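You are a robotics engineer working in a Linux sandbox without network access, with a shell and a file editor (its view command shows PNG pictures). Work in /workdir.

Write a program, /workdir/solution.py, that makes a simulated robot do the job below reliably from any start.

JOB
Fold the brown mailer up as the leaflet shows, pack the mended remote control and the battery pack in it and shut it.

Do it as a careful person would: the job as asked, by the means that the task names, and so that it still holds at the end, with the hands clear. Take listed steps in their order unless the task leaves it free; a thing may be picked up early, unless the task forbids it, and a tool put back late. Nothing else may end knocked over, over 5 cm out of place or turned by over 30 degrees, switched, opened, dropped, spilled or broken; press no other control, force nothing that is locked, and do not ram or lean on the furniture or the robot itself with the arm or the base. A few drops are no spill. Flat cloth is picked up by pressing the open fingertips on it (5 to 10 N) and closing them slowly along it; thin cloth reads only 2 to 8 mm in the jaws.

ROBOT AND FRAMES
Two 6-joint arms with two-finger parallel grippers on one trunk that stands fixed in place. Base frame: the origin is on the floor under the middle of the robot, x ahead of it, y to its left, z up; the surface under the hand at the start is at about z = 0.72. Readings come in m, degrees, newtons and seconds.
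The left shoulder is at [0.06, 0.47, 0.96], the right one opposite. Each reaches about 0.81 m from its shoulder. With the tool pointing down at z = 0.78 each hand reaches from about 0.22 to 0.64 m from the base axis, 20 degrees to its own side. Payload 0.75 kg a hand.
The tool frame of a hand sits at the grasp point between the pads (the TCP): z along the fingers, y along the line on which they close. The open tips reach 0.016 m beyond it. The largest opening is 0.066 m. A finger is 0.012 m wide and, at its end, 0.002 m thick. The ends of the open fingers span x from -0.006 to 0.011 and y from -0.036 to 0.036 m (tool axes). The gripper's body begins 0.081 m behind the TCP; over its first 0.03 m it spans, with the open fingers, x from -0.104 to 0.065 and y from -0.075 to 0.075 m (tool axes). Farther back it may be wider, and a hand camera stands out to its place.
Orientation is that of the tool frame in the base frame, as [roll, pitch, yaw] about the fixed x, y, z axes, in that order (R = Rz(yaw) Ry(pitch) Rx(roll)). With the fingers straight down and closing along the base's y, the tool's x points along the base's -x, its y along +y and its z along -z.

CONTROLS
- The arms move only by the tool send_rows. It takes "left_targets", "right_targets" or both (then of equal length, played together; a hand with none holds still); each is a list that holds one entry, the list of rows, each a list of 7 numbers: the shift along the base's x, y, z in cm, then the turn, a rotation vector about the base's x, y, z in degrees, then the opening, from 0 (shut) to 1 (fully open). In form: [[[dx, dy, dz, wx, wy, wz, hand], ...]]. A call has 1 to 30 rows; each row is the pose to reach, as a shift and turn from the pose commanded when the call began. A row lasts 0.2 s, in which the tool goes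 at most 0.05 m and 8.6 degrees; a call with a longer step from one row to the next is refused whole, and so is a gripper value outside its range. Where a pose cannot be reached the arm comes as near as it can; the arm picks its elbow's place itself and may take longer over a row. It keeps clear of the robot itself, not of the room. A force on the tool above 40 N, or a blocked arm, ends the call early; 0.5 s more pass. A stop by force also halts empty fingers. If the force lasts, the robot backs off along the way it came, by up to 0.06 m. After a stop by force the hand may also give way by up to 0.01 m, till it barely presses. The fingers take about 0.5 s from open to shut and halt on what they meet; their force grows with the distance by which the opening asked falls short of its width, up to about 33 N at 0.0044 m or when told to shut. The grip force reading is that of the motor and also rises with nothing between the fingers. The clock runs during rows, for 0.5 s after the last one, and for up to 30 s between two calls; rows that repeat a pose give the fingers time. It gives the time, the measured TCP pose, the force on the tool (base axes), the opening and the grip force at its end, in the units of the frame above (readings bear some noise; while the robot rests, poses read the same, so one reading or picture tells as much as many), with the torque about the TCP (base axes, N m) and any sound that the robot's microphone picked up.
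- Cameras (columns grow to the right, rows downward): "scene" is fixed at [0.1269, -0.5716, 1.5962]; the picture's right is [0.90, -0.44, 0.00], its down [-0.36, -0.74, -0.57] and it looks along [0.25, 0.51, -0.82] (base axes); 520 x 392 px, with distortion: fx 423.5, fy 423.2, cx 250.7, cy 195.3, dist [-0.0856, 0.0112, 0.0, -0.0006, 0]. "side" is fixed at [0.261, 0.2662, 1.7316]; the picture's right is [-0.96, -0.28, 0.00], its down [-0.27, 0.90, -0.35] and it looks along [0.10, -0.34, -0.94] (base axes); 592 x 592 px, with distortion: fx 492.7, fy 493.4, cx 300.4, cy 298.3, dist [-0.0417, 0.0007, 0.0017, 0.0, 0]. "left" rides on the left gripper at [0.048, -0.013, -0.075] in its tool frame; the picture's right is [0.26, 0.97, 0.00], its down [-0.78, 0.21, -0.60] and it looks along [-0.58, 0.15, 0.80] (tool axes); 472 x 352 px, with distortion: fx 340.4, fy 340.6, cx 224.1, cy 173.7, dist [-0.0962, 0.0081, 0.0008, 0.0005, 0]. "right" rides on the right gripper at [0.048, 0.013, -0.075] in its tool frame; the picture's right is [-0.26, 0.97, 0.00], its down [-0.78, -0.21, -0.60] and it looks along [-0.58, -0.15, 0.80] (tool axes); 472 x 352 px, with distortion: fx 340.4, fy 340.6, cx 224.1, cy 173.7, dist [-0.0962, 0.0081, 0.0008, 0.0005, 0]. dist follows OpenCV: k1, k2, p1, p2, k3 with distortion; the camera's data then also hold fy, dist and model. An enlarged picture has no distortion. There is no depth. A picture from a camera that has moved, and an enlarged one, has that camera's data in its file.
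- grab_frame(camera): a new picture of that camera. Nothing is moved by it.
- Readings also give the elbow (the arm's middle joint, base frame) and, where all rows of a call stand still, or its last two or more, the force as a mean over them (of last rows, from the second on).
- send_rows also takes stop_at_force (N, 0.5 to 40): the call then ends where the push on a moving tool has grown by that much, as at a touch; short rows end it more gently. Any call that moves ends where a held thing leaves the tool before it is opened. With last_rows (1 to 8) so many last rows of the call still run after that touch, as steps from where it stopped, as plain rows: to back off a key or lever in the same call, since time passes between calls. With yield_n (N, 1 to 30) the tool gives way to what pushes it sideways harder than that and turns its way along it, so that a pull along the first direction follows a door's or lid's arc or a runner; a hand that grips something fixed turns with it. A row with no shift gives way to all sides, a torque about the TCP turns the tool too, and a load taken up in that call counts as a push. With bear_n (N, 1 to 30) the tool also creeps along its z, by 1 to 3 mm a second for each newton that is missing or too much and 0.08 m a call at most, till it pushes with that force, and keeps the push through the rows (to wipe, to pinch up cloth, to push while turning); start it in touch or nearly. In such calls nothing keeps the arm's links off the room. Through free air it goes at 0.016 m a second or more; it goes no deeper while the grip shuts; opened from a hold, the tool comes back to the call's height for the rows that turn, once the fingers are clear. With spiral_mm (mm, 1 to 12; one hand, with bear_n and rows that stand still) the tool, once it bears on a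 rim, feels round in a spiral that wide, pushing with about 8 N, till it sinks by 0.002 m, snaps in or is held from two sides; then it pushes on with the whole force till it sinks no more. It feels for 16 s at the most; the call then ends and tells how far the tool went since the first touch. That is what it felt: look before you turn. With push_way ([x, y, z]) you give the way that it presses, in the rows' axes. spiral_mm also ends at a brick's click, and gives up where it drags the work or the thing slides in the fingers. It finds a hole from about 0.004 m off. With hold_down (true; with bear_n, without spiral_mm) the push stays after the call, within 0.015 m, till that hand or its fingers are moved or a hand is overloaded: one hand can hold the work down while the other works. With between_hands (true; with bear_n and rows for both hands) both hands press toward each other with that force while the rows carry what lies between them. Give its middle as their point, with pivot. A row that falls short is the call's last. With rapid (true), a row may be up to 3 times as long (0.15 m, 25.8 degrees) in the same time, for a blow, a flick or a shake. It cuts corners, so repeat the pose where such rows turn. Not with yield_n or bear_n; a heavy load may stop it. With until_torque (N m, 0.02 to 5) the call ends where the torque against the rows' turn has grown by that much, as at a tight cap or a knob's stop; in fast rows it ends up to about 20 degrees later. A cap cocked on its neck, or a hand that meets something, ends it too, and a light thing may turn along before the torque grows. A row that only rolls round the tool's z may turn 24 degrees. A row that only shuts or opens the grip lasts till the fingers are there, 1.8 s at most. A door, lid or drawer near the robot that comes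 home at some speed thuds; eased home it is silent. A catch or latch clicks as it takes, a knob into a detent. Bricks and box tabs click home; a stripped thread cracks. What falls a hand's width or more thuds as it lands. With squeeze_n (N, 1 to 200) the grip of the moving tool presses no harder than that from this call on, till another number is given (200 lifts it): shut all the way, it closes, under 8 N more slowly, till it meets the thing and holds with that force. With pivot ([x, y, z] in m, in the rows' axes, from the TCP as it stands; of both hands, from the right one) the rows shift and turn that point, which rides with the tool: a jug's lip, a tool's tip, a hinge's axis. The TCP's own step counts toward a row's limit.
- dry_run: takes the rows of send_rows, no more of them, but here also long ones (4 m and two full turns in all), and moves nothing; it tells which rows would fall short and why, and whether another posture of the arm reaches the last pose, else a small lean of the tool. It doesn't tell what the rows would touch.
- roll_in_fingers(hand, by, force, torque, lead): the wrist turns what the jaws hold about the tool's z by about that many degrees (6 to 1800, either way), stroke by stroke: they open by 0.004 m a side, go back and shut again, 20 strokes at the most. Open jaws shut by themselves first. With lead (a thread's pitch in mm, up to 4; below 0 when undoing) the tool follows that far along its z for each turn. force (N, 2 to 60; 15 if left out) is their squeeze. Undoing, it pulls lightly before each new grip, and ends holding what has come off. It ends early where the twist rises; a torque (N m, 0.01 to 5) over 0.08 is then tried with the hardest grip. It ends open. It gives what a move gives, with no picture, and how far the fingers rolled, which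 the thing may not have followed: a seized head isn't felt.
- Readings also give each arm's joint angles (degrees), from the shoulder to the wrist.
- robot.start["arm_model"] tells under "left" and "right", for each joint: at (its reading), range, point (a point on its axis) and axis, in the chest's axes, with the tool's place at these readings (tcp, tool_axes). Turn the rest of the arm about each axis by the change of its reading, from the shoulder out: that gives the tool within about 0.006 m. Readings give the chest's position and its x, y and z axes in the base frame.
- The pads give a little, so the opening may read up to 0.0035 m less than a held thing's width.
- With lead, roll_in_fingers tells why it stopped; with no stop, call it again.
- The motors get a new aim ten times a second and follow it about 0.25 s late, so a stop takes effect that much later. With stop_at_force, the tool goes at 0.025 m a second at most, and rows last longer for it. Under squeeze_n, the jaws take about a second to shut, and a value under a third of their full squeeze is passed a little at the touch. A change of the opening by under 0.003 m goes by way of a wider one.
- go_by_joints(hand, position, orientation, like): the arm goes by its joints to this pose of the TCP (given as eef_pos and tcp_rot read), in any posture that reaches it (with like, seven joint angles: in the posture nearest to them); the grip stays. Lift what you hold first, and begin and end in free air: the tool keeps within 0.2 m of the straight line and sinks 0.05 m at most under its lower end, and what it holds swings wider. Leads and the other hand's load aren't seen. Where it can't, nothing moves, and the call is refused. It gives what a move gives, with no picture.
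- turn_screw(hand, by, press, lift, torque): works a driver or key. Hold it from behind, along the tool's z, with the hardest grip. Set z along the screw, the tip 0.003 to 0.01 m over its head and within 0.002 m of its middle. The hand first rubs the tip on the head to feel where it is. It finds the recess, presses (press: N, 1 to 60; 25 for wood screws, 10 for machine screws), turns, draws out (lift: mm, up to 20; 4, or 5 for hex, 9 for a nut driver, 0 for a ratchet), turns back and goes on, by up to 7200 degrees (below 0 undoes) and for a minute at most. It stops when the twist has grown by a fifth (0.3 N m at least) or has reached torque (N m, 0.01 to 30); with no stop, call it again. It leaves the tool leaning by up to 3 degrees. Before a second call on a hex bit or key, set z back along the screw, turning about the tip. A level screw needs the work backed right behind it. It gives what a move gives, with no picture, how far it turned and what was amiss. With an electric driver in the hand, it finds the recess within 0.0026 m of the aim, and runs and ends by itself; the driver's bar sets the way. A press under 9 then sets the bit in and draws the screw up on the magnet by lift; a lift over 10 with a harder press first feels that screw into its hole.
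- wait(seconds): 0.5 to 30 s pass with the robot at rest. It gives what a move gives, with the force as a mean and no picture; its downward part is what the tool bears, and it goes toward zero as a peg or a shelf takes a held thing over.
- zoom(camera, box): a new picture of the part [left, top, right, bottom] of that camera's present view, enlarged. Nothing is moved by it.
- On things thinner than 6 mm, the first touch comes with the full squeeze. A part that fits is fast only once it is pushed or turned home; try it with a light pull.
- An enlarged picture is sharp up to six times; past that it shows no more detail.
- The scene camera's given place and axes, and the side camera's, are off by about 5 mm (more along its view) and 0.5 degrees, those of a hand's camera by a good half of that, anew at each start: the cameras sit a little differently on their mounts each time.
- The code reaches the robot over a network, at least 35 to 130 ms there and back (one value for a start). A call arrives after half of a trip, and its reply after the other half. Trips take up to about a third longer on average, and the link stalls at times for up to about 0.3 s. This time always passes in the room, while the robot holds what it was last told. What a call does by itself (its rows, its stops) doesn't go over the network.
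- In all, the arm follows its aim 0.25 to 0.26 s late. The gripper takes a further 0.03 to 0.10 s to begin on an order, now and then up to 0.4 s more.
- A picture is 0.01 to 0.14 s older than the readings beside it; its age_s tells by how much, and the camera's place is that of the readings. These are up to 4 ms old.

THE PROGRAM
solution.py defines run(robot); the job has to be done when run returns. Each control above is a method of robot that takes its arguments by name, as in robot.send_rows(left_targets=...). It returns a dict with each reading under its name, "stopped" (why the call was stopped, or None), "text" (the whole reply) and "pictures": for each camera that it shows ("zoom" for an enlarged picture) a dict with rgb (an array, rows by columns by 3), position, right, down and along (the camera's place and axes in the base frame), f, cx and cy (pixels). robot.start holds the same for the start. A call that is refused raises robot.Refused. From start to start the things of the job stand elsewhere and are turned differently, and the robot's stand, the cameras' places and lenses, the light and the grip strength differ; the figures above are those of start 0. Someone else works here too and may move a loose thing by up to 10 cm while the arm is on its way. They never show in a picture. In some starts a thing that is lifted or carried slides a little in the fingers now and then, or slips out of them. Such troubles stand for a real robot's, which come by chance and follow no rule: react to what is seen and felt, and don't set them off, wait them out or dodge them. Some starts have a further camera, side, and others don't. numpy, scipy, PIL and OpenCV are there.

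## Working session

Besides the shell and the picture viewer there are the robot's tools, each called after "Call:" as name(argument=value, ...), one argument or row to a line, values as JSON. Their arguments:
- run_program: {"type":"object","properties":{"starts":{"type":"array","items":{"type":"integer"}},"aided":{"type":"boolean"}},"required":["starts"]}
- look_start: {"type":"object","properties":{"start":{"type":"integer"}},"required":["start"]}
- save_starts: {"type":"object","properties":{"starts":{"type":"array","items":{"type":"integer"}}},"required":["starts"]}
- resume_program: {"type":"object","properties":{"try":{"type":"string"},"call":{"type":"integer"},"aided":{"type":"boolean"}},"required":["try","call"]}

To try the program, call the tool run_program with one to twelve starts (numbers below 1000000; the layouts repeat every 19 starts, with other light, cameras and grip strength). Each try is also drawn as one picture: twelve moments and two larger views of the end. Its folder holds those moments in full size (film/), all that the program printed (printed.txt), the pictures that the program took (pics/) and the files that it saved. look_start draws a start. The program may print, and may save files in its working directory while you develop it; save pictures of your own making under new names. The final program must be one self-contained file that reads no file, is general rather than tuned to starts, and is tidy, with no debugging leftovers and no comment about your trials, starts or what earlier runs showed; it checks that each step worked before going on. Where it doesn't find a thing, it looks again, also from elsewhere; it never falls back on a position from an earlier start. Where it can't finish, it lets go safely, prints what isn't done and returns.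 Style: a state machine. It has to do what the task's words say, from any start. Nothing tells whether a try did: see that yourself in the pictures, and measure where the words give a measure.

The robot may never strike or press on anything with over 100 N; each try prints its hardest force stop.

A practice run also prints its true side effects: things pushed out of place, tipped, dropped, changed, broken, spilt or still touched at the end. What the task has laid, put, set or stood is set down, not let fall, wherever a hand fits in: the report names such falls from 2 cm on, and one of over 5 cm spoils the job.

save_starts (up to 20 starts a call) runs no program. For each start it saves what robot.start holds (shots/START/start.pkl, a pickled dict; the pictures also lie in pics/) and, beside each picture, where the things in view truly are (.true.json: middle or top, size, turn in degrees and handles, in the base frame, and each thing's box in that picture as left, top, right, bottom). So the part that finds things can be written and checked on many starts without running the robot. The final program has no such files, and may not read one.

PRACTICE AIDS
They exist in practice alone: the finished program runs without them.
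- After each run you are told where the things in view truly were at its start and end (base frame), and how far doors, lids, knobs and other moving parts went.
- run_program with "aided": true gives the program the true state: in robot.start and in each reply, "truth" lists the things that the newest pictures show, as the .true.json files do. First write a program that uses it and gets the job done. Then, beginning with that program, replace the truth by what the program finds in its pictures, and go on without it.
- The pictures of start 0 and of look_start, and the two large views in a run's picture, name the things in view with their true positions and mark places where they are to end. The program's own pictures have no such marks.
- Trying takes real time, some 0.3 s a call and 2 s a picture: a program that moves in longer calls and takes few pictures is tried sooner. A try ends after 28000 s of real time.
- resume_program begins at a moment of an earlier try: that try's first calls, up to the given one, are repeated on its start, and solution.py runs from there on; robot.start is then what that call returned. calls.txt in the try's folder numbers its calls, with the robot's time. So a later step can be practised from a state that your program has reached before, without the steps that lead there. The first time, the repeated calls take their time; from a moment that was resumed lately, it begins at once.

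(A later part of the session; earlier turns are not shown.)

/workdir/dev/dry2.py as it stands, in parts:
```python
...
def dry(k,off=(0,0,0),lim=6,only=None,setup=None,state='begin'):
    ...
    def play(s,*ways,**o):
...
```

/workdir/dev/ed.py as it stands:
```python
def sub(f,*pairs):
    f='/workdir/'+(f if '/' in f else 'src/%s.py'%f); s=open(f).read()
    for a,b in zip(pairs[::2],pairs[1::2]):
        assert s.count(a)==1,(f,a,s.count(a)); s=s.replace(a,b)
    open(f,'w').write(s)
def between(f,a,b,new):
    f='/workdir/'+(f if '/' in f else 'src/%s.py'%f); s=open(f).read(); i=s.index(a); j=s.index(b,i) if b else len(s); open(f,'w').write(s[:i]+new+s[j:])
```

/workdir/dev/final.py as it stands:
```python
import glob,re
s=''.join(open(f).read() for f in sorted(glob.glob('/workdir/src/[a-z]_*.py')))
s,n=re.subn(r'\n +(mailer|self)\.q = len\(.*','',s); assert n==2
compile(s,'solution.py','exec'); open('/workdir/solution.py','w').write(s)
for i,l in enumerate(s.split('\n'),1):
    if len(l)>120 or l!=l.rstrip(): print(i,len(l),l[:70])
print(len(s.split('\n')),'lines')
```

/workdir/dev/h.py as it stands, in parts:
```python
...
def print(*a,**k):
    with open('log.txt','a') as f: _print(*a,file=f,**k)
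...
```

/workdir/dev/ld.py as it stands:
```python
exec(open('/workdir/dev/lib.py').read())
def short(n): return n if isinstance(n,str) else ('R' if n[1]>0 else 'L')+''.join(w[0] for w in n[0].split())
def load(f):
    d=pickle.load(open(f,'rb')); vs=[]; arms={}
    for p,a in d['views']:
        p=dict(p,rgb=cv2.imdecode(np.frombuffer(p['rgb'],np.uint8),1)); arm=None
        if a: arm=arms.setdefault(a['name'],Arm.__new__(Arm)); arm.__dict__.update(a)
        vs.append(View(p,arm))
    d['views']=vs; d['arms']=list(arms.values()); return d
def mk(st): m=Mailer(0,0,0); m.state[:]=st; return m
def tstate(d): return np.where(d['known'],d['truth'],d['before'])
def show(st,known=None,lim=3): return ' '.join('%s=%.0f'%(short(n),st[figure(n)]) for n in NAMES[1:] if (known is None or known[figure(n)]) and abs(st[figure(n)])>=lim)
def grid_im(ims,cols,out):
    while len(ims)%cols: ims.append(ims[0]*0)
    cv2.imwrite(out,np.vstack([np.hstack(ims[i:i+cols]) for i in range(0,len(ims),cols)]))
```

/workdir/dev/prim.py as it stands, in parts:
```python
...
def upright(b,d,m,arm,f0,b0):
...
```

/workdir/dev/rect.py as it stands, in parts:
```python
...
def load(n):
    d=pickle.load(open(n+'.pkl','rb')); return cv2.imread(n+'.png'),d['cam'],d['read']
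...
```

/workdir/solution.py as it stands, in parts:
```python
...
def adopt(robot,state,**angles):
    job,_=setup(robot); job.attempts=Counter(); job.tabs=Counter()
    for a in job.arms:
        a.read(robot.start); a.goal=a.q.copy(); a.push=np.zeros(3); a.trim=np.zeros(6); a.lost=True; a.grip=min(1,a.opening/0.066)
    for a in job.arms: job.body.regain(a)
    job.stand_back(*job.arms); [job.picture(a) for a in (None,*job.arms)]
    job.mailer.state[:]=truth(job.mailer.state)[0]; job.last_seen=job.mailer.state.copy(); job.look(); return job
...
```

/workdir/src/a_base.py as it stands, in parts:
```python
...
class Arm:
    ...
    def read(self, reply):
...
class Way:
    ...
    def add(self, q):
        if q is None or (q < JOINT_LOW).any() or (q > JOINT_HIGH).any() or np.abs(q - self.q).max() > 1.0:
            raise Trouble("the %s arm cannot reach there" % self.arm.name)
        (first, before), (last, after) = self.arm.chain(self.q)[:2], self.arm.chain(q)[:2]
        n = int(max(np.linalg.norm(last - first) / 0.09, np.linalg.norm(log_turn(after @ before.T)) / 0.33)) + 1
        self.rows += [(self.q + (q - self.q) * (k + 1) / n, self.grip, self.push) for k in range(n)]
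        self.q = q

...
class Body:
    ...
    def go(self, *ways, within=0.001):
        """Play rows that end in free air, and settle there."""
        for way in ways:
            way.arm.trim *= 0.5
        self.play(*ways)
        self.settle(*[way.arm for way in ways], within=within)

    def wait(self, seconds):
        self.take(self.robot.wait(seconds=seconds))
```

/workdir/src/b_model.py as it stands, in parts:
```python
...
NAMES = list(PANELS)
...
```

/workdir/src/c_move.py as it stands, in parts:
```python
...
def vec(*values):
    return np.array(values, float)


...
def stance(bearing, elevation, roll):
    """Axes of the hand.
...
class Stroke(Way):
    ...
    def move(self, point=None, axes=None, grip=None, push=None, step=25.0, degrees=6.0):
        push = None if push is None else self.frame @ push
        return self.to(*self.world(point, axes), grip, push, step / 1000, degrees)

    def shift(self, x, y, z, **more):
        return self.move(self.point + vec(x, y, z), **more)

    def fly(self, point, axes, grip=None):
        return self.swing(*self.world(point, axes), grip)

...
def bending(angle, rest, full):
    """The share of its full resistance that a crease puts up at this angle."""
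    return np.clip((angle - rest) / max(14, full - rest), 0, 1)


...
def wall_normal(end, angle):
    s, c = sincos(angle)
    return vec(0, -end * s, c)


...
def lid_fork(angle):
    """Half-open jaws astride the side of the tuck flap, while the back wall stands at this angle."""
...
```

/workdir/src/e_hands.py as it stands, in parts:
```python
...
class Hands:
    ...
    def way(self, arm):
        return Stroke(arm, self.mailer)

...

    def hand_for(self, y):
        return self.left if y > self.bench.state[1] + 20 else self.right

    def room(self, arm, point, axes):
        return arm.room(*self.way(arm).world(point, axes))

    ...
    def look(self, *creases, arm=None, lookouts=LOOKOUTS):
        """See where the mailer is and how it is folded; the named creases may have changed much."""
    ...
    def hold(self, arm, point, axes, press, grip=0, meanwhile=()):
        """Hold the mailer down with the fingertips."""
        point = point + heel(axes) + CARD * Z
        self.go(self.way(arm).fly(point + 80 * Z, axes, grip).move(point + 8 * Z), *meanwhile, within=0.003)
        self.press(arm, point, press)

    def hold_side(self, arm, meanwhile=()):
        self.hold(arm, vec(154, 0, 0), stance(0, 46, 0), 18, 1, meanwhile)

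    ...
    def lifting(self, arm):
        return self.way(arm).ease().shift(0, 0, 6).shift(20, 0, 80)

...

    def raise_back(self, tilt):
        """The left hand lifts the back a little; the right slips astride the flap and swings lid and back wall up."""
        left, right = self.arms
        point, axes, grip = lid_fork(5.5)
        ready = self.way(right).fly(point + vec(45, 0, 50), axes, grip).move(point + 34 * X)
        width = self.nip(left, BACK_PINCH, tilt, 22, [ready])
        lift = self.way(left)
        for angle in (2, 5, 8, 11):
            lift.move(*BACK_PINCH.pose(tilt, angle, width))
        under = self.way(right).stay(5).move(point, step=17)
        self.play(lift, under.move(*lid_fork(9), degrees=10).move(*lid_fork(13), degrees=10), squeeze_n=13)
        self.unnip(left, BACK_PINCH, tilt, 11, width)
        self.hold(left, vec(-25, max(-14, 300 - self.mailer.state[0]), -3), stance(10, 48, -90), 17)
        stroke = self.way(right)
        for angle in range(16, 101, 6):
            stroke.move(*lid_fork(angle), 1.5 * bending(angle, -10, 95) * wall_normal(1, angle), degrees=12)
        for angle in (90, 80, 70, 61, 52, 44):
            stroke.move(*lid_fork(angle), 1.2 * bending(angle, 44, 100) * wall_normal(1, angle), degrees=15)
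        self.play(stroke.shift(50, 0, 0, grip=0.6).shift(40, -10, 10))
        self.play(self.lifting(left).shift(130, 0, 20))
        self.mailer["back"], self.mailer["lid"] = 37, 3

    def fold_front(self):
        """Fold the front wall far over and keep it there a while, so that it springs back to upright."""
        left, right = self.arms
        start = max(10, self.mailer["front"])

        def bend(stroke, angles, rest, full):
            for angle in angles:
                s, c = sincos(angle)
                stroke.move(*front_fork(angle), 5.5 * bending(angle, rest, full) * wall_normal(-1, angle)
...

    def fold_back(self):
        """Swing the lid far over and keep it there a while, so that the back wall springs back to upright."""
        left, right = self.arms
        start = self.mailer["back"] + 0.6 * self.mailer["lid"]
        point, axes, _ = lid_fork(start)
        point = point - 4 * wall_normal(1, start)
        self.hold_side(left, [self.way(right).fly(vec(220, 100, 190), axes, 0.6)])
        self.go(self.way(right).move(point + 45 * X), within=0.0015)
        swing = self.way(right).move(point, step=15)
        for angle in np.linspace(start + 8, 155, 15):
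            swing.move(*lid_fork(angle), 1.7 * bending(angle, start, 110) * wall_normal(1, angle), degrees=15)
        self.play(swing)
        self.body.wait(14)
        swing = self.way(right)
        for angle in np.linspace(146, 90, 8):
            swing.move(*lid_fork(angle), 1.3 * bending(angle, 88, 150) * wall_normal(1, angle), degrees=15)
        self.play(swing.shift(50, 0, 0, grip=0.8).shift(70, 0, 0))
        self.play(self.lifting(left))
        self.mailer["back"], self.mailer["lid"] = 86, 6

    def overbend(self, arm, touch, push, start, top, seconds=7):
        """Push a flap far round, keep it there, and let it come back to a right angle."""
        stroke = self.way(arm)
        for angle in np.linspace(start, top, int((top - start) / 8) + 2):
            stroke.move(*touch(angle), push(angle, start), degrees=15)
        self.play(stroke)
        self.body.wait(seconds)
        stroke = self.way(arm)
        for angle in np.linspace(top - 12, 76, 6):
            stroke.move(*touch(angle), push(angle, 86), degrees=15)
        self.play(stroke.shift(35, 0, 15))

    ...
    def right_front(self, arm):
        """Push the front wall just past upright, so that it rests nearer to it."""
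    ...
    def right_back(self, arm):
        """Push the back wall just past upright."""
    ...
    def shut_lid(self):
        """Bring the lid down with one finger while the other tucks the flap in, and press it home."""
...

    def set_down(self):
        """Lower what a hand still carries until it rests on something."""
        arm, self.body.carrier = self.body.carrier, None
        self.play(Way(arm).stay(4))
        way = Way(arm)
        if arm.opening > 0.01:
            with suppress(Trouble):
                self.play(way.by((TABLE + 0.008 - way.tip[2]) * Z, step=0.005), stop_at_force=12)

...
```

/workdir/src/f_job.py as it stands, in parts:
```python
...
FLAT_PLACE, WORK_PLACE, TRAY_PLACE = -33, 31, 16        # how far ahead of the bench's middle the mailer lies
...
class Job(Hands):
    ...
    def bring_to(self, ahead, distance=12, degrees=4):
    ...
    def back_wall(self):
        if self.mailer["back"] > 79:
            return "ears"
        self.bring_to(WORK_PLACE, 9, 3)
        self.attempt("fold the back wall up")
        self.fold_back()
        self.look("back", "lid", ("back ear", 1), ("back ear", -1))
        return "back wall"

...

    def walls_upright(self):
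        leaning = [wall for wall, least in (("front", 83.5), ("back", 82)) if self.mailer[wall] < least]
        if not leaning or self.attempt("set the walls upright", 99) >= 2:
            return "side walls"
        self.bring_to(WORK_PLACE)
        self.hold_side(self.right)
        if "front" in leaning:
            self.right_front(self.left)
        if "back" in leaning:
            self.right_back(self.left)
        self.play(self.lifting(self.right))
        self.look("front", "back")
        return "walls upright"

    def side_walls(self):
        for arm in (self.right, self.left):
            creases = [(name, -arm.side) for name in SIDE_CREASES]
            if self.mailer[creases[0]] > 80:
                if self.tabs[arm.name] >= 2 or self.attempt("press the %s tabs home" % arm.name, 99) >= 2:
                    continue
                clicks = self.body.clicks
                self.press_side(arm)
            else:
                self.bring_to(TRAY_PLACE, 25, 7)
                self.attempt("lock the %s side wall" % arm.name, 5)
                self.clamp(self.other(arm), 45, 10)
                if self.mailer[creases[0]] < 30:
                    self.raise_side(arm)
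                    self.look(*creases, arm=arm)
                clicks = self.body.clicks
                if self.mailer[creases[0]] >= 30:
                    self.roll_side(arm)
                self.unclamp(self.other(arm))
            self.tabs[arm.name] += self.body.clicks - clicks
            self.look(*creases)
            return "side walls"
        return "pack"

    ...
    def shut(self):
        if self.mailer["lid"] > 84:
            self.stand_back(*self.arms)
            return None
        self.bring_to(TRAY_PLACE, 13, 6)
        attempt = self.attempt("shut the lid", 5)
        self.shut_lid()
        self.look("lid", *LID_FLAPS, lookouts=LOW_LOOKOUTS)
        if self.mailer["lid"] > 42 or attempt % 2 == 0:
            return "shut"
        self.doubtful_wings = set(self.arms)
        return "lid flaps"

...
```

View /workdir/view/m46.png

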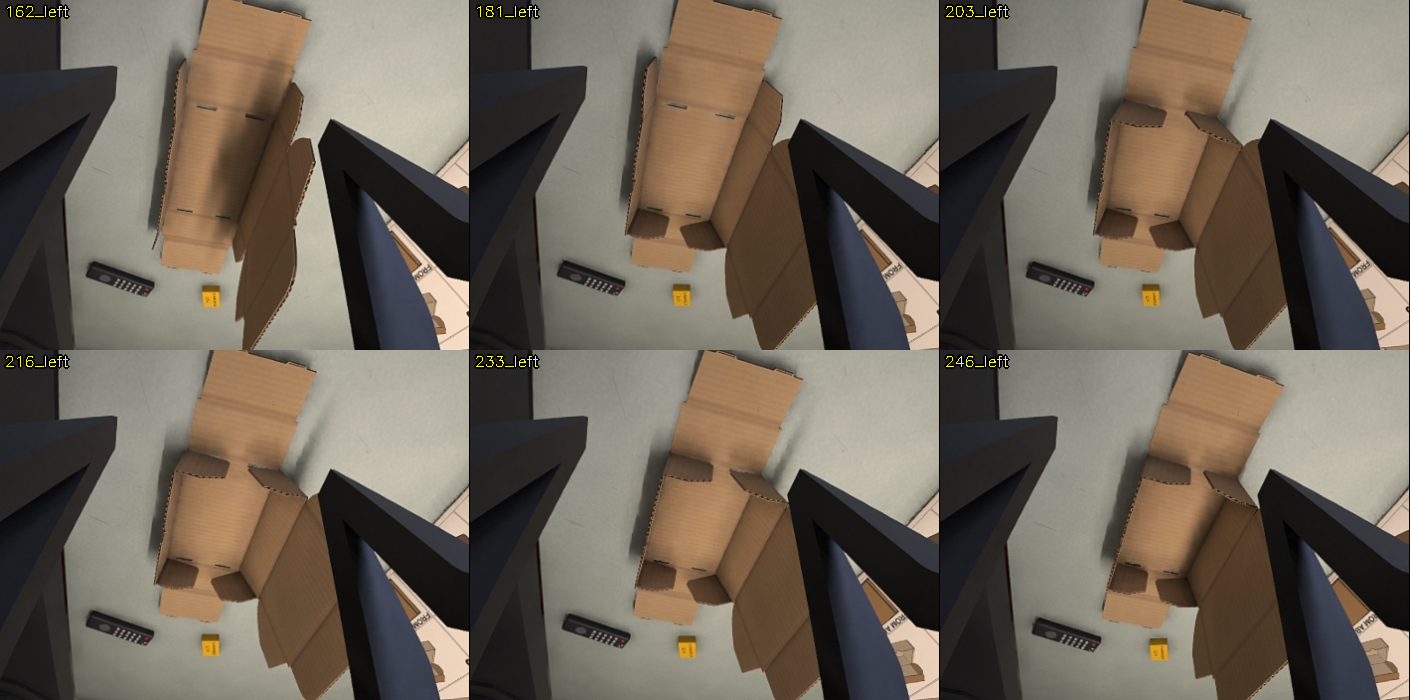

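```bash
cd /workdir && cp -r src old/src_v9 && python3 - <<'EOF'
exec(open('/workdir/dev/ed.py').read())
between('e_hands','    def fold_back(','    def overbend(','''    def fold_back(self, top, seconds):
        """Swing the lid over and keep it there a while, so that the back wall springs back to upright."""
        holder, arm = self.far_and_near()
        start = self.mailer["back"] + 0.6 * self.mailer["lid"]
        point, axes, _ = lid_fork(start)
        point = point - 4 * wall_normal(1, start)
        self.hold_side(holder, [self.way(arm).fly(vec(220, 100, 190), axes, 0.6)])
        self.go(self.way(arm).move(point + 45 * X), within=0.0015)
        swing = self.way(arm).move(point, step=15)
        for angle in np.linspace(start + 8, top, 15):
            swing.move(*lid_fork(angle), 1.7 * bending(angle, start, 110) * wall_normal(1, angle), degrees=15)
        self.play(swing)
        self.body.wait(seconds)
        swing = self.way(arm)
        for angle in np.linspace(top - 9, 90, 8):
            swing.move(*lid_fork(angle), 1.3 * bending(angle, 88, 150) * wall_normal(1, angle), degrees=15)
        self.play(swing.shift(50, 0, 0, grip=0.8).shift(70, 0, 0))
        self.play(self.lifting(holder))
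        self.mailer["back"], self.mailer["lid"] = 84, 10

''')
sub('e_hands','''    def hand_for(self, y):''','''    def far_and_near(self):
        return self.arms[::-1] if self.bench.state[1] > 20 else self.arms

    def hand_for(self, y):''')
sub('e_hands','''    def set_down(self):''','''    def press_lid(self):
        """Press on a lid whose flap is tucked in, but not all the way."""
        self.hold(self.right, vec(0, -30, 62), stance(0, 70, 0), 13)
        self.body.wait(8)
        self.play(self.lifting(self.right))

    def set_down(self):''')
sub('f_job','self.fold_back()','self.fold_back(155, 14)')
between('f_job','    def walls_upright(','    def side_walls(','''    def walls_upright(self):
        attempt = self.attempt("set the walls upright", 99)
        slack = 0 if attempt < 2 else 3
        leaning = [wall for wall, least in (("front", 83.5), ("back", 82)) if self.mailer[wall] < least - slack]
        if not leaning or attempt > 4:
            return "side walls"
        self.bring_to(WORK_PLACE)
        if self.mailer["back"] < 72:
            self.fold_back(108, 2)
        else:
            self.hold_side(self.right)
            if "front" in leaning:
                self.right_front(self.left)
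            if "back" in leaning:
                self.right_back(self.left)
            self.play(self.lifting(self.right))
        self.look("front", "back")
        return "walls upright"

''')
sub('f_job','''        self.shut_lid()
''','''        if self.mailer["lid"] > 74:
            self.press_lid()
        else:
            self.shut_lid()
''')
EOF
cat dev/dry2.py; cat /tmp/d4.py; sed -n 262,300p src/d_see.py
```

```text
# dry run of the production moves: perfect arms; reach, slab, table, card, hand-hand
exec(open('/workdir/dev/lib.py').read()); import traceback
g=open('/workdir/dev/geo.py').read(); exec(g[g.index('def boxpts'):])
from scipy.spatial import cKDTree
EXEMPT={'raise_back':'back lid flap wing','fold_front':'front','fold_back':'back lid flap wing','fold_ear':'ear','right_front':'front','right_back':'back','crease_side':'outer top inner ear','raise_side':'outer top inner ear','roll_side':'outer top inner ear','clamp':'front','unclamp':'front','fold_flap':'flap','fold_wing':'wing','pinch_wing':'wing lid','shut_lid':'lid flap wing back','pinch_up':'top inner'}
def short(n): return n if isinstance(n,str) else ('R' if n[1]>0 else 'L')+''.join(w[0] for w in n[0].split())
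def dry(k,off=(0,0,0),lim=6,only=None,setup=None,state='begin'):
    class Rb: start=pickle.load(open('/workdir/shots/%d/start.pkl'%k,'rb')); Refused=KeyError
    t=json.load(open(glob.glob('/workdir/shots/%d/pics/*scene.true.json'%k)[0])); t=t if isinstance(t,list) else t.get('things',t)
    for f in glob.glob('/workdir/shots/%d/pics/*.true.json'%k): u=json.load(open(f)); t+=u if isinstance(u,list) else u['things']
    T={x['name']:x for x in t}; secs=[0]; seen=set()
    def play(s,*ways,**o):
        n=max(len(w.rows) for w in ways); secs[0]+=0.2*n+0.6; worst={}; st=[f for f in traceback.extract_stack() if f.filename.endswith(('e_hands.py','f_job.py'))]; fn=[f.name for f in st]
        ex=' '.join(EXEMPT.get(f,'') for f in fn).split(); m=job.mailer; FR=m.frames()
        def put(k,v,i,l=''):
            if k not in worst or v<worst[k][0]: worst[k]=(round(float(v)),i,str(l))
        for w in ways: w.stay(n-len(w.rows))
        for i in range(n):
            for w in ways: a=w.arm; a.q=a.goal=w.rows[i][0]; a.grip=w.rows[i][1]; a.push=w.rows[i][2]; a.opening=0.066*a.grip
            if only and not set(only)&set(fn): continue
            C={}
            for h,a in s.arms.items(): tip,R=a.pose(); P,L=handpts(66*a.grip,-a.side); C[h]=tip*1000+P@R.T,L
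            for w in ways:
                a=w.arm; P,L=C[a.name]; h=a.name[0]; q=a.q
                put(h+'room',np.degrees(min((q-JOINT_LOW).min(),(JOINT_HIGH-q).min(),abs(q[4]),q[2]-0.3)),i,np.degrees(q).round())
                mm=(L!='tip')&(L!='fing'); z=P[mm,2]-720; put(h+'table',z.min(),i,L[mm][z.argmin()])
                kk=np.maximum(P[:,0]-185,P[:,2]-840); put(h+'slab',kk.min(),i,L[kk.argmin()])
                for name,Rp,tp,poly in zip(NAMES,*FR,OUTLINES):
                    if abs(Rp[2,2]-1)<1e-3 and tp[2]<725 or any(z in str(name) for z in ex): continue
                    p=(P-tp)@Rp; mm=(np.abs(p[:,2]-1.5)<9)&(L!='tip')
                    if mm.any(): sd=polyd(p[mm,:2],poly); dd=np.hypot(np.maximum(sd,0),p[mm,2]-1.5)-1.5; put(h+':'+short(name),dd.min()+4,i,L[mm][dd.argmin()])
            D=cKDTree(C['left'][0]).query(C['right'][0][::2])[0]; put('hands',D.min()-4-20*('survey' in fn),i,C['right'][1][::2][D.argmin()])
        if s.__dict__.get('width') and a.grip==0: a.opening=s.width/1000
        if fn[-1]=='nip': ways[0].arm.opening=0.06
        bad={k:v for k,v in worst.items() if v[0]<lim}; key=(st[-1].lineno,tuple(bad))
        if bad and key not in seen: seen.add(key); print(k,'>'.join(fn[1:]),st[-1].lineno,'of',n,bad)
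    Body.play=play; Body.regain=Body.take=Body.settle=lambda s,*a,**k:None; Body.wait=lambda s,t:secs.__setitem__(0,secs[0]+t)
    job=Job(Rb); G0=globals(); G0['job']=job; job.picture=lambda arm=None:None; first=[1]; G=globals()
    def measure(m,v,c,e):
        if m['front']>80 and first: first.pop(); m.state[:3]+=off; 
        if m['back ear',-1]>80 and m['front']==86: m['front']=m['back']=80
        job.body.width=0; job.tabs.update(left=2*(only!=['press_side']),right=2*(only!=['press_side'])); return True
    def search(m,*a): x=T['brown mailer']; m.state[:3]=(*np.array(x['centre'][:2])*1000,x['yaw']) if job.attempts['find the flat mailer']<2 else m.state[:3]
    def spot(it,v): x=[T[n] for n in T if it.name in n][0]; it.state[:]=(*np.array(x['centre'][:2])*1000,x['yaw']+90*(it.colour=='dark')) if not job.attempts['set the %s aside'%it.name] else it.state; job.body.width=it.size[int(it.colour=='dark' or job.mailer['front']<1)]; return True
    Item.showing=lambda *a:1; G.update(climb=lambda *a:0,measure=measure,search=search,spot=spot,fit=lambda *a,**k:None)
    def rec(): traceback.print_exc(limit=-4); raise GiveUp('dry')
    job.recover=lambda:(_ for _ in ()).throw(GiveUp('dry'))
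    add=Way.add
    def add2(s,q):
        try: add0(s,q)
        except Trouble: print(k,'UNREACHABLE',[(f.name,f.lineno) for f in traceback.extract_stack() if f.filename.endswith(('e_hands.py','f_job.py'))][1:],None if q is None else np.degrees(q),np.degrees(s.q)); raise
    Way.add=add2
    def sw2(s,tip,R,grip=None):
        if s.arm.joints_for(np.asarray(tip,float),R) is None: print(k,'UNREACH swing',s.arm.name,tip,R[:,2],[(f.name,f.lineno) for f in traceback.extract_stack() if f.filename.endswith(('e_hands.py','f_job.py'))][1:])
        return sw0(s,tip,R,grip)
    Way.swing=sw2
    if setup: setup(job)
    job.run(state); print(k,'%.0f s'%secs[0])
add0=Way.add; sw0=Way.swing
if __name__=='__main__':
    for k in eval(sys.argv[1]): dry(k,*[eval(a) for a in sys.argv[2:]])
__name__='x'; exec(open('/workdir/dev/dry2.py').read())
def su(job):
    m=job.mailer; m.state[:3]=P
    m['front']=m['back']=86; m['lid']=10
    for s in (1,-1):
        m['outer',s]=52;m['top',s]=35;m['inner',s]=72;m['front ear',s]=m['back ear',s]=88
    job.unpacked={}
for P in ((366,0,-90),(388,8,-85),(388,-8,-95),(345,0,-90)): print(P); dry(0,(0,0,0),6,['roll_side'],su,'side walls')
    """The angle of a crease that lies hidden in a locked side wall or under the shut lid, else None."""
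    name, side = (crease, 0) if isinstance(crease, str) else crease
    if name in ("top", "inner", "front ear", "back ear") and mailer["outer", side] > 80:
        return {"top": 81, "inner": 98}.get(name, 90)
    if name in ("wing", "flap") and mailer["lid"] > 72:
        return 90


def scan(mailer, views, crease):
    """Try a crease at all angles and keep the one that looks best; tell whether that changed it much."""
    start, scores = mailer[crease], []
    if tucked_in(mailer, crease):
        mailer[crease] = tucked_in(mailer, crease)
        return False
    low, high = SWING.get(crease if isinstance(crease, str) else crease[0], (-45, 125))
    for angle in [start, *np.arange(low, high, 3.0)]:
        mailer[crease] = angle
        scores.append((likeness(mailer, views, 2) - 0.3 * abs(angle - start), angle))
    mailer[crease] = max(scores)[1]
    return abs(mailer[crease] - start) > 4


def measure(mailer, views, creases, earlier):
    """Update the mailer's state from pictures, and tell whether the model then agrees with them.

    The named creases may stand at any angle. The search begins at the expected angles, at the earlier ones,
    and at those of a side wall that has sprung out.
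    """
    results, starts = [], [mailer.state.copy(), np.r_[mailer.state[:3], earlier[3:]]][:1 + bool(creases)]
    for side in (1, -1):
        if ("outer", side) in creases:
            starts.append(mailer.state.copy())
            starts[-1][[figure((name, side)) for name in SIDE_CREASES]] = 52
    for mailer.state in starts:
        for _ in range(3):
            spread = np.r_[10, 10, 3, [0.1 if tucked_in(mailer, name) else 8 if name in creases else 2
                                       for name in NAMES[1:]]]
            climb(mailer, views, (0, 1, 2), (8, 4, 2))
            fit(mailer, views, spread, (0.6, 0.0015), (6, 4, 2))
```

```bash
cd /workdir && cat > /tmp/d5.py <<'EOF'
__name__='x'; exec(open('/workdir/dev/dry2.py').read())
what=sys.argv[1]
def su(job):
    m=job.mailer; m.state[:3]=P; job.bench.state[1]=B; job.unpacked={}
    for s in (1,-1): m['top',s]=12
    if what=='up':
        m['front']=81;m['back']=62; m['lid']=10
        for s in (1,-1): m['front ear',s]=m['back ear',s]=88
        job.side_walls=lambda:None
    if what=='lid':
        for n in NAMES[1:]: m[n]=90
        m['lid']=80; job.attempts['shut the lid']=4
for B in eval(sys.argv[2]):
  for d in eval(sys.argv[3]):
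    P=np.add((dict(up=381,lid=366,flat=317)[what],B,-90),d); print(P); dry(17 if B else 0,d if what=='flat' else (0,0,0),3,None,su,dict(up='walls upright',lid='shut',flat='lid up')[what])
EOF
(python3 /tmp/d5.py up "[0,50]" "[(8,8,4),(-8,-8,-4),(8,-8,-4)]" > /tmp/o1 2>&1 & python3 /tmp/d5.py lid "[0,50]" "[(9,9,6),(-9,-9,-6)]" > /tmp/o2 2>&1 & python3 /tmp/d5.py flat "[50]" "[(5,6,2.9),(-5,6,-2.9)]" > /tmp/o3 2>&1 &  python3 /tmp/d5.py flat "[50]" "[(5,6,-2.9),(-5,6,2.9)]" > /tmp/o4 2>&1 & wait); cat /tmp/o[1-4] | grep -v -E "^The mailer|^[0-9]+ [0-9]+ s$" | cut -c1-210
```

```text
[389   8 -86]
[373  -8 -94]
[389  -8 -94]
[389  58 -86]
[373  42 -94]
[389  42 -94]
[375   9 -84]
0 shut>press_lid>hold 92 of 10 {'hands': (-3, 4, 'd405')}
0 shut>press_lid 523 of 6 {'hands': (-4, 4, 'd405')}
0 shut>look>stand_back 47 of 14 {'hands': (-2, 0, 'd405')}
Not done: could not shut the lid; the steps from 'shut' on are left.
[357  -9 -96]
0 shut>press_lid>hold 92 of 10 {'hands': (-3, 6, 'd405')}
0 shut>press_lid>hold>press 85 of 3 {'hands': (-2, 0, 'd405')}
0 shut>press_lid>hold>press 87 of 1 {'hands': (-1, 0, 'd405')}
0 shut>press_lid 523 of 6 {'hands': (-3, 4, 'd405')}
0 shut>look>stand_back 47 of 14 {'hands': (-2, 0, 'd405')}
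Not done: could not shut the lid; the steps from 'shut' on are left.
[375  59 -84]
Not done: could not shut the lid; the steps from 'shut' on are left.
[357  41 -96]
Not done: could not shut the lid; the steps from 'shut' on are left.
[322.   56.  -87.1]
17 lid_up>raise_back>nip 170 of 17 {'rroom': (1, 16, '[ 30.  69.  51.  70.  44. 164.]')}
17 UNREACHABLE [('lid_up', 96), ('raise_back', 204)] [ 31.2  71.1  46.2  68.2  43.1 168.4] [ 29.6  69.   50.7  70.4  43.5 164.4]
lid up: the right arm cannot reach there
17 let_go 542 of 10 {'rroom': (1, 0, '[ 30.  69.  51.  70.  44. 164.]')}
Not done: dry; the steps from 'lid up' on are left.
[312.   56.  -92.9]
[322.   56.  -92.9]
[312.   56.  -87.1]
17 UNREACHABLE [('lid_up', 96), ('raise_back', 204)] [ 33.2  71.1  46.2  68.4  41.4 169.4] [ 31.7  68.8  51.1  71.   41.8 165. ]
lid up: the right arm cannot reach there
Not done: dry; the steps from 'lid up' on are left.
```

```bash
cd /workdir && python3 - <<'EOF'
import re
s=open('src/e_hands.py').read()
a=s.index('    def raise_back('); b=s.index('    def fold_front(')
t=s[a:b]
t=t.replace('"""The left hand lifts the back a little; the right slips astride the flap and swings lid and back wall up."""','"""@@"""').replace('left, right = self.arms','helper, arm = self.far_and_near()')
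t=re.sub(r'\bleft\b','helper',t); t=re.sub(r'\bright\b','arm',t).replace('@@','One hand lifts the back a little; the other slips astride the flap and swings lid and back wall up.')
open('src/e_hands.py','w').write(s[:a]+t+s[b:])
EOF
i=0; for d in "(5,6,2.9)" "(-5,6,-2.9)" "(5,-6,-2.9)" "(-5,-6,2.9)"; do i=$((i+1)); python3 /tmp/d5.py flat "[50]" "[$d]" > /tmp/o$i 2>&1 & done; python3 dev/dry2.py "[17]" "(0,0,0)" 3 > /tmp/o5 2>&1 & wait; cat /tmp/o[1-5] | grep -v -E "^[0-9]+ [0-9]+ s$" | cut -c1-210; python3 - <<'EOF'
import json,glob
for k in range(19):
    for f in glob.glob('/workdir/shots/%d/pics/*scene.true.json'%k):
        t=[x for x in json.load(open(f))['things'] if x['name']=='brown mailer'][0]; print(k,t['centre'][:2],t['yaw'],end='; ')
EOF
```

```text
[322.   56.  -87.1]
17 UNREACHABLE [('lid_up', 96), ('raise_back', 207), ('hold', 92)] [  55.9   43.7   82.1   55.5   36.4 -178. ] [  55.1   43.8   81.2   52.4   38.  -170.9]
lid up: the right arm cannot reach there
Not done: dry; the steps from 'lid up' on are left.
[312.   56.  -92.9]
17 UNREACHABLE [('lid_up', 96), ('raise_back', 207), ('hold', 92)] [  57.8   44.8   85.6   61.5   28.8 -179.5] [  57.8   41.9   85.8   57.3   30.2 -174.7]
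lid up: the right arm cannot reach there
Not done: dry; the steps from 'lid up' on are left.
[322.   44.  -92.9]
17 UNREACHABLE [('lid_up', 96), ('raise_back', 207), ('hold', 92)] [  56.3   41.    87.5   58.7   30.8 -177.5] [  55.3   41.    86.9   55.4   32.4 -170. ]
lid up: the right arm cannot reach there
Not done: dry; the steps from 'lid up' on are left.
[312.   44.  -87.1]
17 UNREACHABLE [('lid_up', 96), ('raise_back', 207), ('hold', 92)] [ 55.9  41.5  86.6  58.2  35.1 178.6] [ 55.3  41.5  86.1  56.   36.1 171.5]
lid up: the right arm cannot reach there
Not done: dry; the steps from 'lid up' on are left.
17 UNREACHABLE [('lid_up', 96), ('raise_back', 207), ('hold', 92)] [  56.6   41.9   85.8   57.6   33.  -178. ] [  55.7   41.9   85.    54.4   34.6 -170.7]
lid up: the right arm cannot reach there
Not done: dry; the steps from 'lid up' on are left.
0 [0.339, 0.045] -97.0; 1 [0.324, -0.006] -129.0; 2 [0.326, 0.012] -55.0; 3 [0.323, 0.057] -66.0; 4 [0.281, 0.007] -89.0; 5 [0.292, 0.044] -89.0; 6 [0.311, 0.039] -126.0; 7 [0.295, 0.055] -86.0; 8 [0.284, 0.066] -104.0; 9 [0.344, 0.085] -70.0; 10 [0.297, 0.023] -93.0; 11 [0.316, -0.001] -84.0; 12 [0.303, 0.06] -104.0; 13 [0.298, 0.064] -64.0; 14 [0.272, 0.072] -81.0; 15 [0.31, 0.04] -105.0; 16 [0.294, 0.036] -110.0; 17 [0.27, 0.232] -26.0; 18 [0.287, 0.074] -96.0; 
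```

```bash
cd /workdir && python3 - <<'EOF'
exec(open('/workdir/dev/ed.py').read())
sub('e_hands','''        self.hold(helper, vec(-25, max(-14, 300 - self.mailer.state[0]), -3), stance(10, 48, -90), 17)
''','''        floor = vec(-25, max(-14, 300 - self.mailer.state[0]), -3)
        stances = [stance(10, 48, roll) for roll in (-90, -75, -60)]
        self.hold(helper, floor, max(stances, key=lambda axes: min(8, self.room(helper, floor + 80 * Z, axes))), 17)
''')
EOF
i=0; for d in "(5,6,2.9)" "(-5,6,-2.9)" "(5,-6,-2.9)" "(-5,-6,2.9)"; do i=$((i+1)); python3 /tmp/d5.py flat "[50,0]" "[$d]" > /tmp/o$i 2>&1 & done; python3 dev/dry2.py "[17]" "(0,0,0)" 3 > /tmp/o5 2>&1 & wait; cat /tmp/o[1-5] | grep -v -E "^[0-9]+ [0-9]+ s$" | cut -c1-210
```

```text
[322.   56.  -87.1]
17 lid_up>raise_back>hold 92 of 14 {'rroom': (1, 13, '[  56.   53.   80.   65.   33. -174.]')}
17 UNREACHABLE [('lid_up', 96), ('raise_back', 209), ('hold', 93), ('press', 85)] [  56.    53.8   79.9   65.7   32.4 -175.3] [  56.    53.3   80.1   65.2   32.6 -174.7]
lid up: the right arm cannot reach there
17 UNREACHABLE [('let_go', 543)] [  53.6   46.    87.1   64.3   34.3 -175.6] [  54.8   49.3   83.9   64.6   33.5 -175. ]
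Not done: dry; the steps from 'lid up' on are left.
[322.    6.  -87.1]
0 UNREACHABLE [('lid_up', 96), ('raise_back', 209), ('hold', 92)] [-52.7  45.2  97.5 -81.4  28.3 176.3] [-52.7  41.6  98.4 -76.6  28.8 170.9]
lid up: the left arm cannot reach there
Not done: dry; the steps from 'lid up' on are left.
[312.   56.  -92.9]
17 lid_up>raise_back>hold 92 of 14 {'rroom': (1, 13, '[  58.   51.   84.   70.   27. -174.]')}
17 UNREACHABLE [('lid_up', 96), ('raise_back', 209), ('hold', 93), ('press', 85)] [  57.9   52.2   83.7   71.    26.6 -175.2] [  57.9   51.6   83.9   70.3   26.7 -174.4]
lid up: the right arm cannot reach there
17 UNREACHABLE [('let_go', 543)] [  55.8   44.1   91.3   69.7   28.1 -175.4] [  56.8   47.5   87.9   69.8   27.4 -174.7]
Not done: dry; the steps from 'lid up' on are left.
[312.    6.  -92.9]
The mailer is folded, packed and shut.
[322.   44.  -92.9]
17 UNREACHABLE [('lid_up', 96), ('raise_back', 209), ('hold', 92)] [  56.3   50.3   85.8   71.    27.5 -176.5] [  56.3   47.    86.7   66.9   28.4 -171.8]
lid up: the right arm cannot reach there
Not done: dry; the steps from 'lid up' on are left.
[322.   -6.  -92.9]
0 lid_up>raise_back>hold 92 of 13 {'lroom': (2, 12, '[-52.  47.  93. -73.  33. 173.]')}
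0 lid_up>raise_back>hold>press 85 of 3 {'lroom': (1, 1, '[-52.  48.  92. -75.  32. 174.]')}
0 lid_up>raise_back>hold>press 87 of 1 {'lroom': (1, 0, '[-52.  48.  92. -75.  32. 174.]')}
0 UNREACHABLE [('lid_up', 96), ('raise_back', 216)] [-39.3  22.8 116.7 -66.8  40.7 176.8] [-41.9  24.9 113.6 -67.   39.5 174.4]
lid up: the left arm cannot reach there
0 let_go 544 of 10 {'lroom': (1, 0, '[-52.  48.  92. -75.  32. 174.]')}
Not done: dry; the steps from 'lid up' on are left.
[312.   44.  -87.1]
17 UNREACHABLE [('lid_up', 96), ('raise_back', 209), ('hold', 92)] [  56.    50.7   84.9   68.4   31.7 -178.5] [  56.    47.4   85.8   65.    32.7 -174.5]
lid up: the right arm cannot reach there
Not done: dry; the steps from 'lid up' on are left.
[312.   -6.  -87.1]
0 lid_up>raise_back>hold 92 of 14 {'lroom': (1, 13, '[-54.  46.  96. -81.  27. 174.]')}
0 UNREACHABLE [('lid_up', 96), ('raise_back', 209), ('hold', 93), ('press', 85)] [-54.4  46.3  96.  -81.8  27.3 175.3] [-54.4  45.7  96.2 -81.   27.3 174.4]
lid up: the left arm cannot reach there
0 let_go 544 of 10 {'lroom': (1, 4, '[-53.  42.  99. -80.  28. 174.]')}
Not done: dry; the steps from 'lid up' on are left.
17 UNREACHABLE [('lid_up', 96), ('raise_back', 209), ('hold', 92)] [  56.6   51.1   84.    68.6   29.6 -175.8] [  56.6   47.8   84.9   64.9   30.5 -171.5]
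lid up: the right arm cannot reach there
Not done: dry; the steps from 'lid up' on are left.
```

```bash
cd /workdir && python3 - <<'EOF'
exec(open('/workdir/dev/ed.py').read())
sub('e_hands','''        floor = vec(-25, max(-14, 300 - self.mailer.state[0]), -3)
        stances = [stance(10, 48, roll) for roll in (-90, -75, -60)]
        self.hold(helper, floor, max(stances, key=lambda axes: min(8, self.room(helper, floor + 80 * Z, axes))), 17)
''','''        floor = vec(-25, max(-14, 300 - self.mailer.state[0]), -3)
        self.hold(helper, floor, stance(10, 48, -90 if helper is self.left else -118), 17)
''')
EOF
i=0; for d in "(5,6,2.9)" "(-5,6,-2.9)" "(5,-6,-2.9)" "(-5,-6,2.9)"; do i=$((i+1)); python3 /tmp/d5.py flat "[50,0]" "[$d]" > /tmp/o$i 2>&1 & done; python3 dev/dry2.py "[17]" "(0,0,0)" 3 > /tmp/o5 2>&1 & wait; cat /tmp/o[1-5] | grep -v -E "^[0-9]+ [0-9]+ s$" | cut -c1-210
```

```text
[322.   56.  -87.1]
The mailer is folded, packed and shut.
[322.    6.  -87.1]
The mailer is folded, packed and shut.
[312.   56.  -92.9]
The mailer is folded, packed and shut.
[312.    6.  -92.9]
The mailer is folded, packed and shut.
[322.   44.  -92.9]
The mailer is folded, packed and shut.
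[322.   -6.  -92.9]
The mailer is folded, packed and shut.
[312.   44.  -87.1]
The mailer is folded, packed and shut.
[312.   -6.  -87.1]
The mailer is folded, packed and shut.
The mailer is folded, packed and shut.
```

```bash
cd /workdir
python3 dev/final.py && cp -r src old/src_v10 && python3 -m pyflakes solution.py; wc -l solution.py
```

```text
1966 lines
1965 solution.py
python3.13: No module named pyflakes
```

Call:
run_program(
  starts=[74,57,58,59,60,63,64,66,70,72,73,75],
)

```text
start 74: the program ran to its end; ended at 1104 s after 539 calls; force stops 0; side effects: none; picture: runs/100_start74/film.png
truly, at the start (base frame, m): brown mailer middle [0.27, 0.232, 0.721], turned -26.0 degrees; mended remote control middle [0.447, -0.071, 0.728], turned -64.0 degrees; brown mailer inside top [0.272, 0.235, 0.723], turned -26.0 degrees; battery pack middle [0.544, 0.094, 0.728], turned -33.0 degrees; mailer leaflet middle [0.526, 0.533, 0.853], turned -41.0 degrees; brown mailer tuck flap middle [0.385, 0.467, 0.721], turned to -0.0 degrees (shut 90.0, open 0.0); brown mailer lid middle [0.348, 0.391, 0.721], turned to -0.0 degrees (shut 90.0, open 0.0); brown mailer left lid wing middle [0.25, 0.44, 0.721], turned to 0.0 degrees (shut 90.0, open 0.0); brown mailer right lid wing middle [0.447, 0.344, 0.721], turned to 0.0 degrees (shut 90.0, open 0.0); brown mailer back wall middle [0.31, 0.312, 0.721], turned to -0.0 degrees (shut 90.0, open 0.0); brown mailer right front ear middle [0.34, 0.099, 0.721], turned to -0.0 degrees (shut 90.0, open 0.0); brown mailer left back ear middle [0.2, 0.364, 0.721], turned to 0.0 degrees (shut 90.0, open 0.0); brown mailer front wall middle [0.231, 0.151, 0.721], turned to 0.0 degrees (shut 90.0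, open 0.0); brown mailer right back ear middle [0.418, 0.258, 0.721], turned to 0.0 degrees (shut 90.0, open 0.0); brown mailer right outer wall middle [0.386, 0.175, 0.721], turned to -0.0 degrees (shut 90.0, open 0.0); brown mailer right wall top middle [0.416, 0.16, 0.721], turned to 0.0 degrees (shut 90.0, open 0.0)
truly, at the end (base frame, m): brown mailer middle [0.37, 0.05, 0.721], turned -89.0 degrees; mended remote control middle [0.36, 0.05, 0.731], turned 2.0 degrees; brown mailer inside top [0.374, 0.05, 0.723], turned -89.0 degrees; battery pack middle [0.404, 0.051, 0.731], turned -88.0 degrees; brown mailer left wall top middle [0.368, 0.145, 0.783], turned to 81.8 degrees (shut 90.0, open 0.0); brown mailer right wall top middle [0.372, -0.045, 0.783], turned to 79.8 degrees (shut 90.0, open 0.0); brown mailer left outer wall middle [0.368, 0.148, 0.752], turned to 89.6 degrees (shut 90.0, open 0.0); brown mailer right front ear middle [0.338, -0.046, 0.752], turned to 89.5 degrees (shut 90.0, open 0.0); brown mailer left lid wing middle [0.368, 0.136, 0.758], turned to 92.9 degrees (shut 90.0, open 0.0); brown mailer left inner wall middle [0.368, 0.141, 0.753], turned to 97.4 degrees (shut 90.0, open 0.0); brown mailer right outer wall middle [0.372, -0.049, 0.752], turned to 89.6 degrees (shut 90.0, open 0.0); brown mailer right lid wing middle [0.372, -0.036, 0.758], turned to 92.4 degrees (shut 90.0, open 0.0); brown mailer left back ear middle [0.4, 0.146, 0.75], turned to 89.5 degrees (shut 90.0, open 0.0); brown mailer right inner wall middle [0.372, -0.042, 0.754], turned to 99.4 degrees (shut 90.0, open 0.0); brown mailer right back ear middle [0.404, -0.045, 0.75], turned to 89.5 degrees (shut 90.0, open 0.0); brown mailer lid middle [0.37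, 0.05, 0.78], turned to 91.0 degrees (shut 90.0, open 0.0)
truly, parts that move: brown mailer tuck flap turns from 90 (shut) to 0 (open) degrees: -0 at the start, -0 to 127.6 on the way, 88.5 at the end; brown mailer lid turns from 90 (shut) to 0 (open) degrees: -0 at the start, -0.1 to 91.1 on the way, 91 at the end; brown mailer left lid wing turns from 90 (shut) to 0 (open) degrees: 0 at the start, -1.8 to 161.3 on the way, 92.9 at the end; brown mailer right lid wing turns from 90 (shut) to 0 (open) degrees: 0 at the start, -1.4 to 157.5 on the way, 92.4 at the end; brown mailer back wall turns from 90 (shut) to 0 (open) degrees: -0 at the start, -0 to 91.3 on the way, 91.3 at the end; brown mailer right front ear turns from 90 (shut) to 0 (open) degrees: -0 at the start, -16.7 to 161.9 on the way, 89.5 at the end; brown mailer left back ear turns from 90 (shut) to 0 (open) degrees: 0 at the start, -1.2 to 150.7 on the way, 89.5 at the end; brown mailer front wall turns from 90 (shut) to 0 (open) degrees: 0 at the start, 0 to 142.4 on the way, 88.1 at the end
Not done: could not shut the lid; the steps from 'shut' on are left.

start 57: the program ran to its end; ended at 799 s after 354 calls; force stops 0; side effects: none; picture: runs/100_start57/film.png
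truly, at the start (base frame, m): brown mailer middle [0.339, 0.045, 0.721], turned -97.0 degrees; mended remote control middle [0.27, -0.321, 0.728], turned -86.0 degrees; brown mailer inside top [0.343, 0.044, 0.723], turned -97.0 degrees; battery pack middle [0.475, -0.362, 0.728], turned -88.0 degrees; brown mailer right inner wall middle [0.316, -0.15, 0.721], turned to 0.0 degrees (shut 90.0, open 0.0); brown mailer right wall top middle [0.32, -0.117, 0.721], turned to 0.0 degrees (shut 90.0, open 0.0); brown mailer right back ear middle [0.412, -0.086, 0.721], turned to 0.0 degrees (shut 90.0, open 0.0); brown mailer front wall middle [0.25, 0.055, 0.721], turned to 0.0 degrees (shut 90.0, open 0.0); brown mailer right lid wing middle [0.503, -0.085, 0.721], turned to 0.0 degrees (shut 90.0, open 0.0); brown mailer right outer wall middle [0.324, -0.083, 0.721], turned to -0.0 degrees (shut 90.0, open 0.0); brown mailer right front ear middle [0.237, -0.065, 0.721], turned to -0.0 degrees (shut 90.0, open 0.0); brown mailer back wall middle [0.428, 0.034, 0.721], turned to -0.0 degrees (shut 90.0, open 0.0); brown mailer left front ear middle [0.265, 0.175, 0.721], turned to -0.0 degrees (shut 90.0, open 0.0); brown mailer left outer wall middle [0.354, 0.173, 0.721], turned to -0.0 degrees (shut 90.0, open 0.0); brown mailer left wall top middle [0.358, 0.206, 0.721], turned to 0.0 degrees (shut 90.0, open 0.0); brown mailer left back ear middle [0.441, 0.155, 0.721], turned to 0.0 degrees (shut 90.0, open 0.0)
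truly, at the end (base frame, m): brown mailer middle [0.363, 0.004, 0.721], turned -88.0 degrees; mended remote control middle [0.351, 0.009, 0.731], turned -176.0 degrees; brown mailer inside top [0.367, 0.004, 0.723], turned -88.0 degrees; battery pack middle [0.401, 0.006, 0.731], turned 93.0 degrees; brown mailer left wall top middle [0.359, 0.099, 0.783], turned to 82.8 degrees (shut 90.0, open 0.0); brown mailer right wall top middle [0.366, -0.091, 0.783], turned to 78.7 degrees (shut 90.0, open 0.0); brown mailer left outer wall middle [0.359, 0.102, 0.752], turned to 89.6 degrees (shut 90.0, open 0.0); brown mailer left front ear middle [0.326, 0.098, 0.751], turned to 89.5 degrees (shut 90.0, open 0.0); brown mailer left lid wing middle [0.362, 0.089, 0.758], turned to 93.8 degrees (shut 90.0, open 0.0); brown mailer left inner wall middle [0.36, 0.095, 0.753], turned to 96.5 degrees (shut 90.0, open 0.0); brown mailer left back ear middle [0.392, 0.1, 0.751], turned to 89.5 degrees (shut 90.0, open 0.0); brown mailer right outer wall middle [0.366, -0.095, 0.752], turned to 89.6 degrees (shut 90.0, open 0.0); brown mailer right lid wing middle [0.367, -0.082, 0.758], turned to 92.7 degrees (shut 90.0, open 0.0); brown mailer right inner wall middle [0.366, -0.088, 0.754], turned to 100.5 degrees (shut 90.0, open 0.0); brown mailer right back ear middle [0.399, -0.09, 0.751], turned to 89.5 degrees (shut 90.0, open 0.0); brown mailer lid middle [0.365, 0.004, 0.78], turned to 92.8 degrees (shut 90.0, open 0.0)
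truly, parts that move: brown mailer right inner wall turns from 90 (shut) to 0 (open) degrees: 0 at the start, -0.9 to 109.4 on the way, 100.5 at the end; brown mailer right wall top turns from 90 (shut) to 0 (open) degrees: 0 at the start, 0 to 82.2 on the way, 78.7 at the end; brown mailer right back ear turns from 90 (shut) to 0 (open) degrees: 0 at the start, -1.3 to 154.6 on the way, 89.5 at the end; brown mailer front wall turns from 90 (shut) to 0 (open) degrees: 0 at the start, 0 to 142.4 on the way, 89.2 at the end; brown mailer right lid wing turns from 90 (shut) to 0 (open) degrees: 0 at the start, -2.1 to 157.5 on the way, 92.7 at the end; brown mailer right outer wall turns from 90 (shut) to 0 (open) degrees: -0 at the start, -0.3 to 90.4 on the way, 89.6 at the end; brown mailer right front ear turns from 90 (shut) to 0 (open) degrees: -0 at the start, -16.7 to 150.9 on the way, 89.5 at the end; brown mailer back wall turns from 90 (shut) to 0 (open) degrees: -0 at the start, -0 to 91.3 on the way, 89.5 at the end
The mailer is folded, packed and shut.

start 58: the program ran to its end; ended at 894 s after 419 calls; force stops 0; side effects: none; picture: runs/100_start58/film.png
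truly, at the start (base frame, m): brown mailer middle [0.324, -0.006, 0.721], turned -129.0 degrees; mended remote control middle [0.304, -0.343, 0.728], turned -63.0 degrees; brown mailer inside top [0.327, -0.008, 0.723], turned -129.0 degrees; battery pack middle [0.454, -0.37, 0.728], turned -108.0 degrees; brown mailer left outer wall middle [0.405, 0.095, 0.721], turned to -0.0 degrees (shut 90.0, open 0.0); brown mailer front wall middle [0.255, 0.05, 0.721], turned to 0.0 degrees (shut 90.0, open 0.0); brown mailer back wall middle [0.394, -0.061, 0.721], turned to -0.0 degrees (shut 90.0, open 0.0); brown mailer left front ear middle [0.331, 0.144, 0.721], turned to -0.0 degrees (shut 90.0, open 0.0); brown mailer left back ear middle [0.469, 0.034, 0.721], turned to 0.0 degrees (shut 90.0, open 0.0); brown mailer left wall top middle [0.426, 0.122, 0.721], turned to 0.0 degrees (shut 90.0, open 0.0); brown mailer right lid wing middle [0.395, -0.202, 0.721], turned to 0.0 degrees (shut 90.0, open 0.0); brown mailer left inner wall middle [0.447, 0.148, 0.721], turned to 0.0 degrees (shut 90.0, open 0.0); brown mailer right outer wall middle [0.244, -0.106, 0.721], turned to -0.0 degrees (shut 90.0, open 0.0); brown mailer right back ear middle [0.318, -0.155, 0.721], turned to 0.0 degrees (shut 90.0, open 0.0); brown mailer right front ear middle [0.18, -0.045, 0.721], turned to -0.0 degrees (shut 90.0, open 0.0); brown mailer lid middle [0.463, -0.116, 0.721], turned to -0.0 degrees (shut 90.0, open 0.0)
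truly, at the end (base frame, m): brown mailer middle [0.362, 0.008, 0.721], turned -92.0 degrees; mended remote control middle [0.348, 0.008, 0.731], turned 179.0 degrees; battery pack middle [0.4, 0.01, 0.731], turned 89.0 degrees; brown mailer left wall top middle [0.366, 0.103, 0.783], turned to 86.5 degrees (shut 90.0, open 0.0); brown mailer right wall top middle [0.357, -0.087, 0.783], turned to 79.3 degrees (shut 90.0, open 0.0); brown mailer left lid wing middle [0.364, 0.094, 0.76], turned to 92.8 degrees (shut 90.0, open 0.0); brown mailer left front ear middle [0.332, 0.104, 0.752], turned to 89.5 degrees (shut 90.0, open 0.0); brown mailer left outer wall middle [0.366, 0.106, 0.752], turned to 89.6 degrees (shut 90.0, open 0.0); brown mailer left inner wall middle [0.365, 0.099, 0.753], turned to 92.8 degrees (shut 90.0, open 0.0); brown mailer right front ear middle [0.324, -0.086, 0.752], turned to 89.5 degrees (shut 90.0, open 0.0); brown mailer right lid wing middle [0.357, -0.079, 0.76], turned to 90.9 degrees (shut 90.0, open 0.0); brown mailer left back ear middle [0.398, 0.101, 0.75], turned to 89.5 degrees (shut 90.0, open 0.0); brown mailer right outer wall middle [0.357, -0.091, 0.752], turned to 89.6 degrees (shut 90.0, open 0.0); brown mailer right inner wall middle [0.358, -0.084, 0.754], turned to 99.9 degrees (shut 90.0, open 0.0); brown mailer right back ear middle [0.39, -0.089, 0.75], turned to 89.5 degrees (shut 90.0, open 0.0); brown mailer lid middle [0.362, 0.008, 0.783], turned to 88.4 degrees (shut 90.0, open 0.0)
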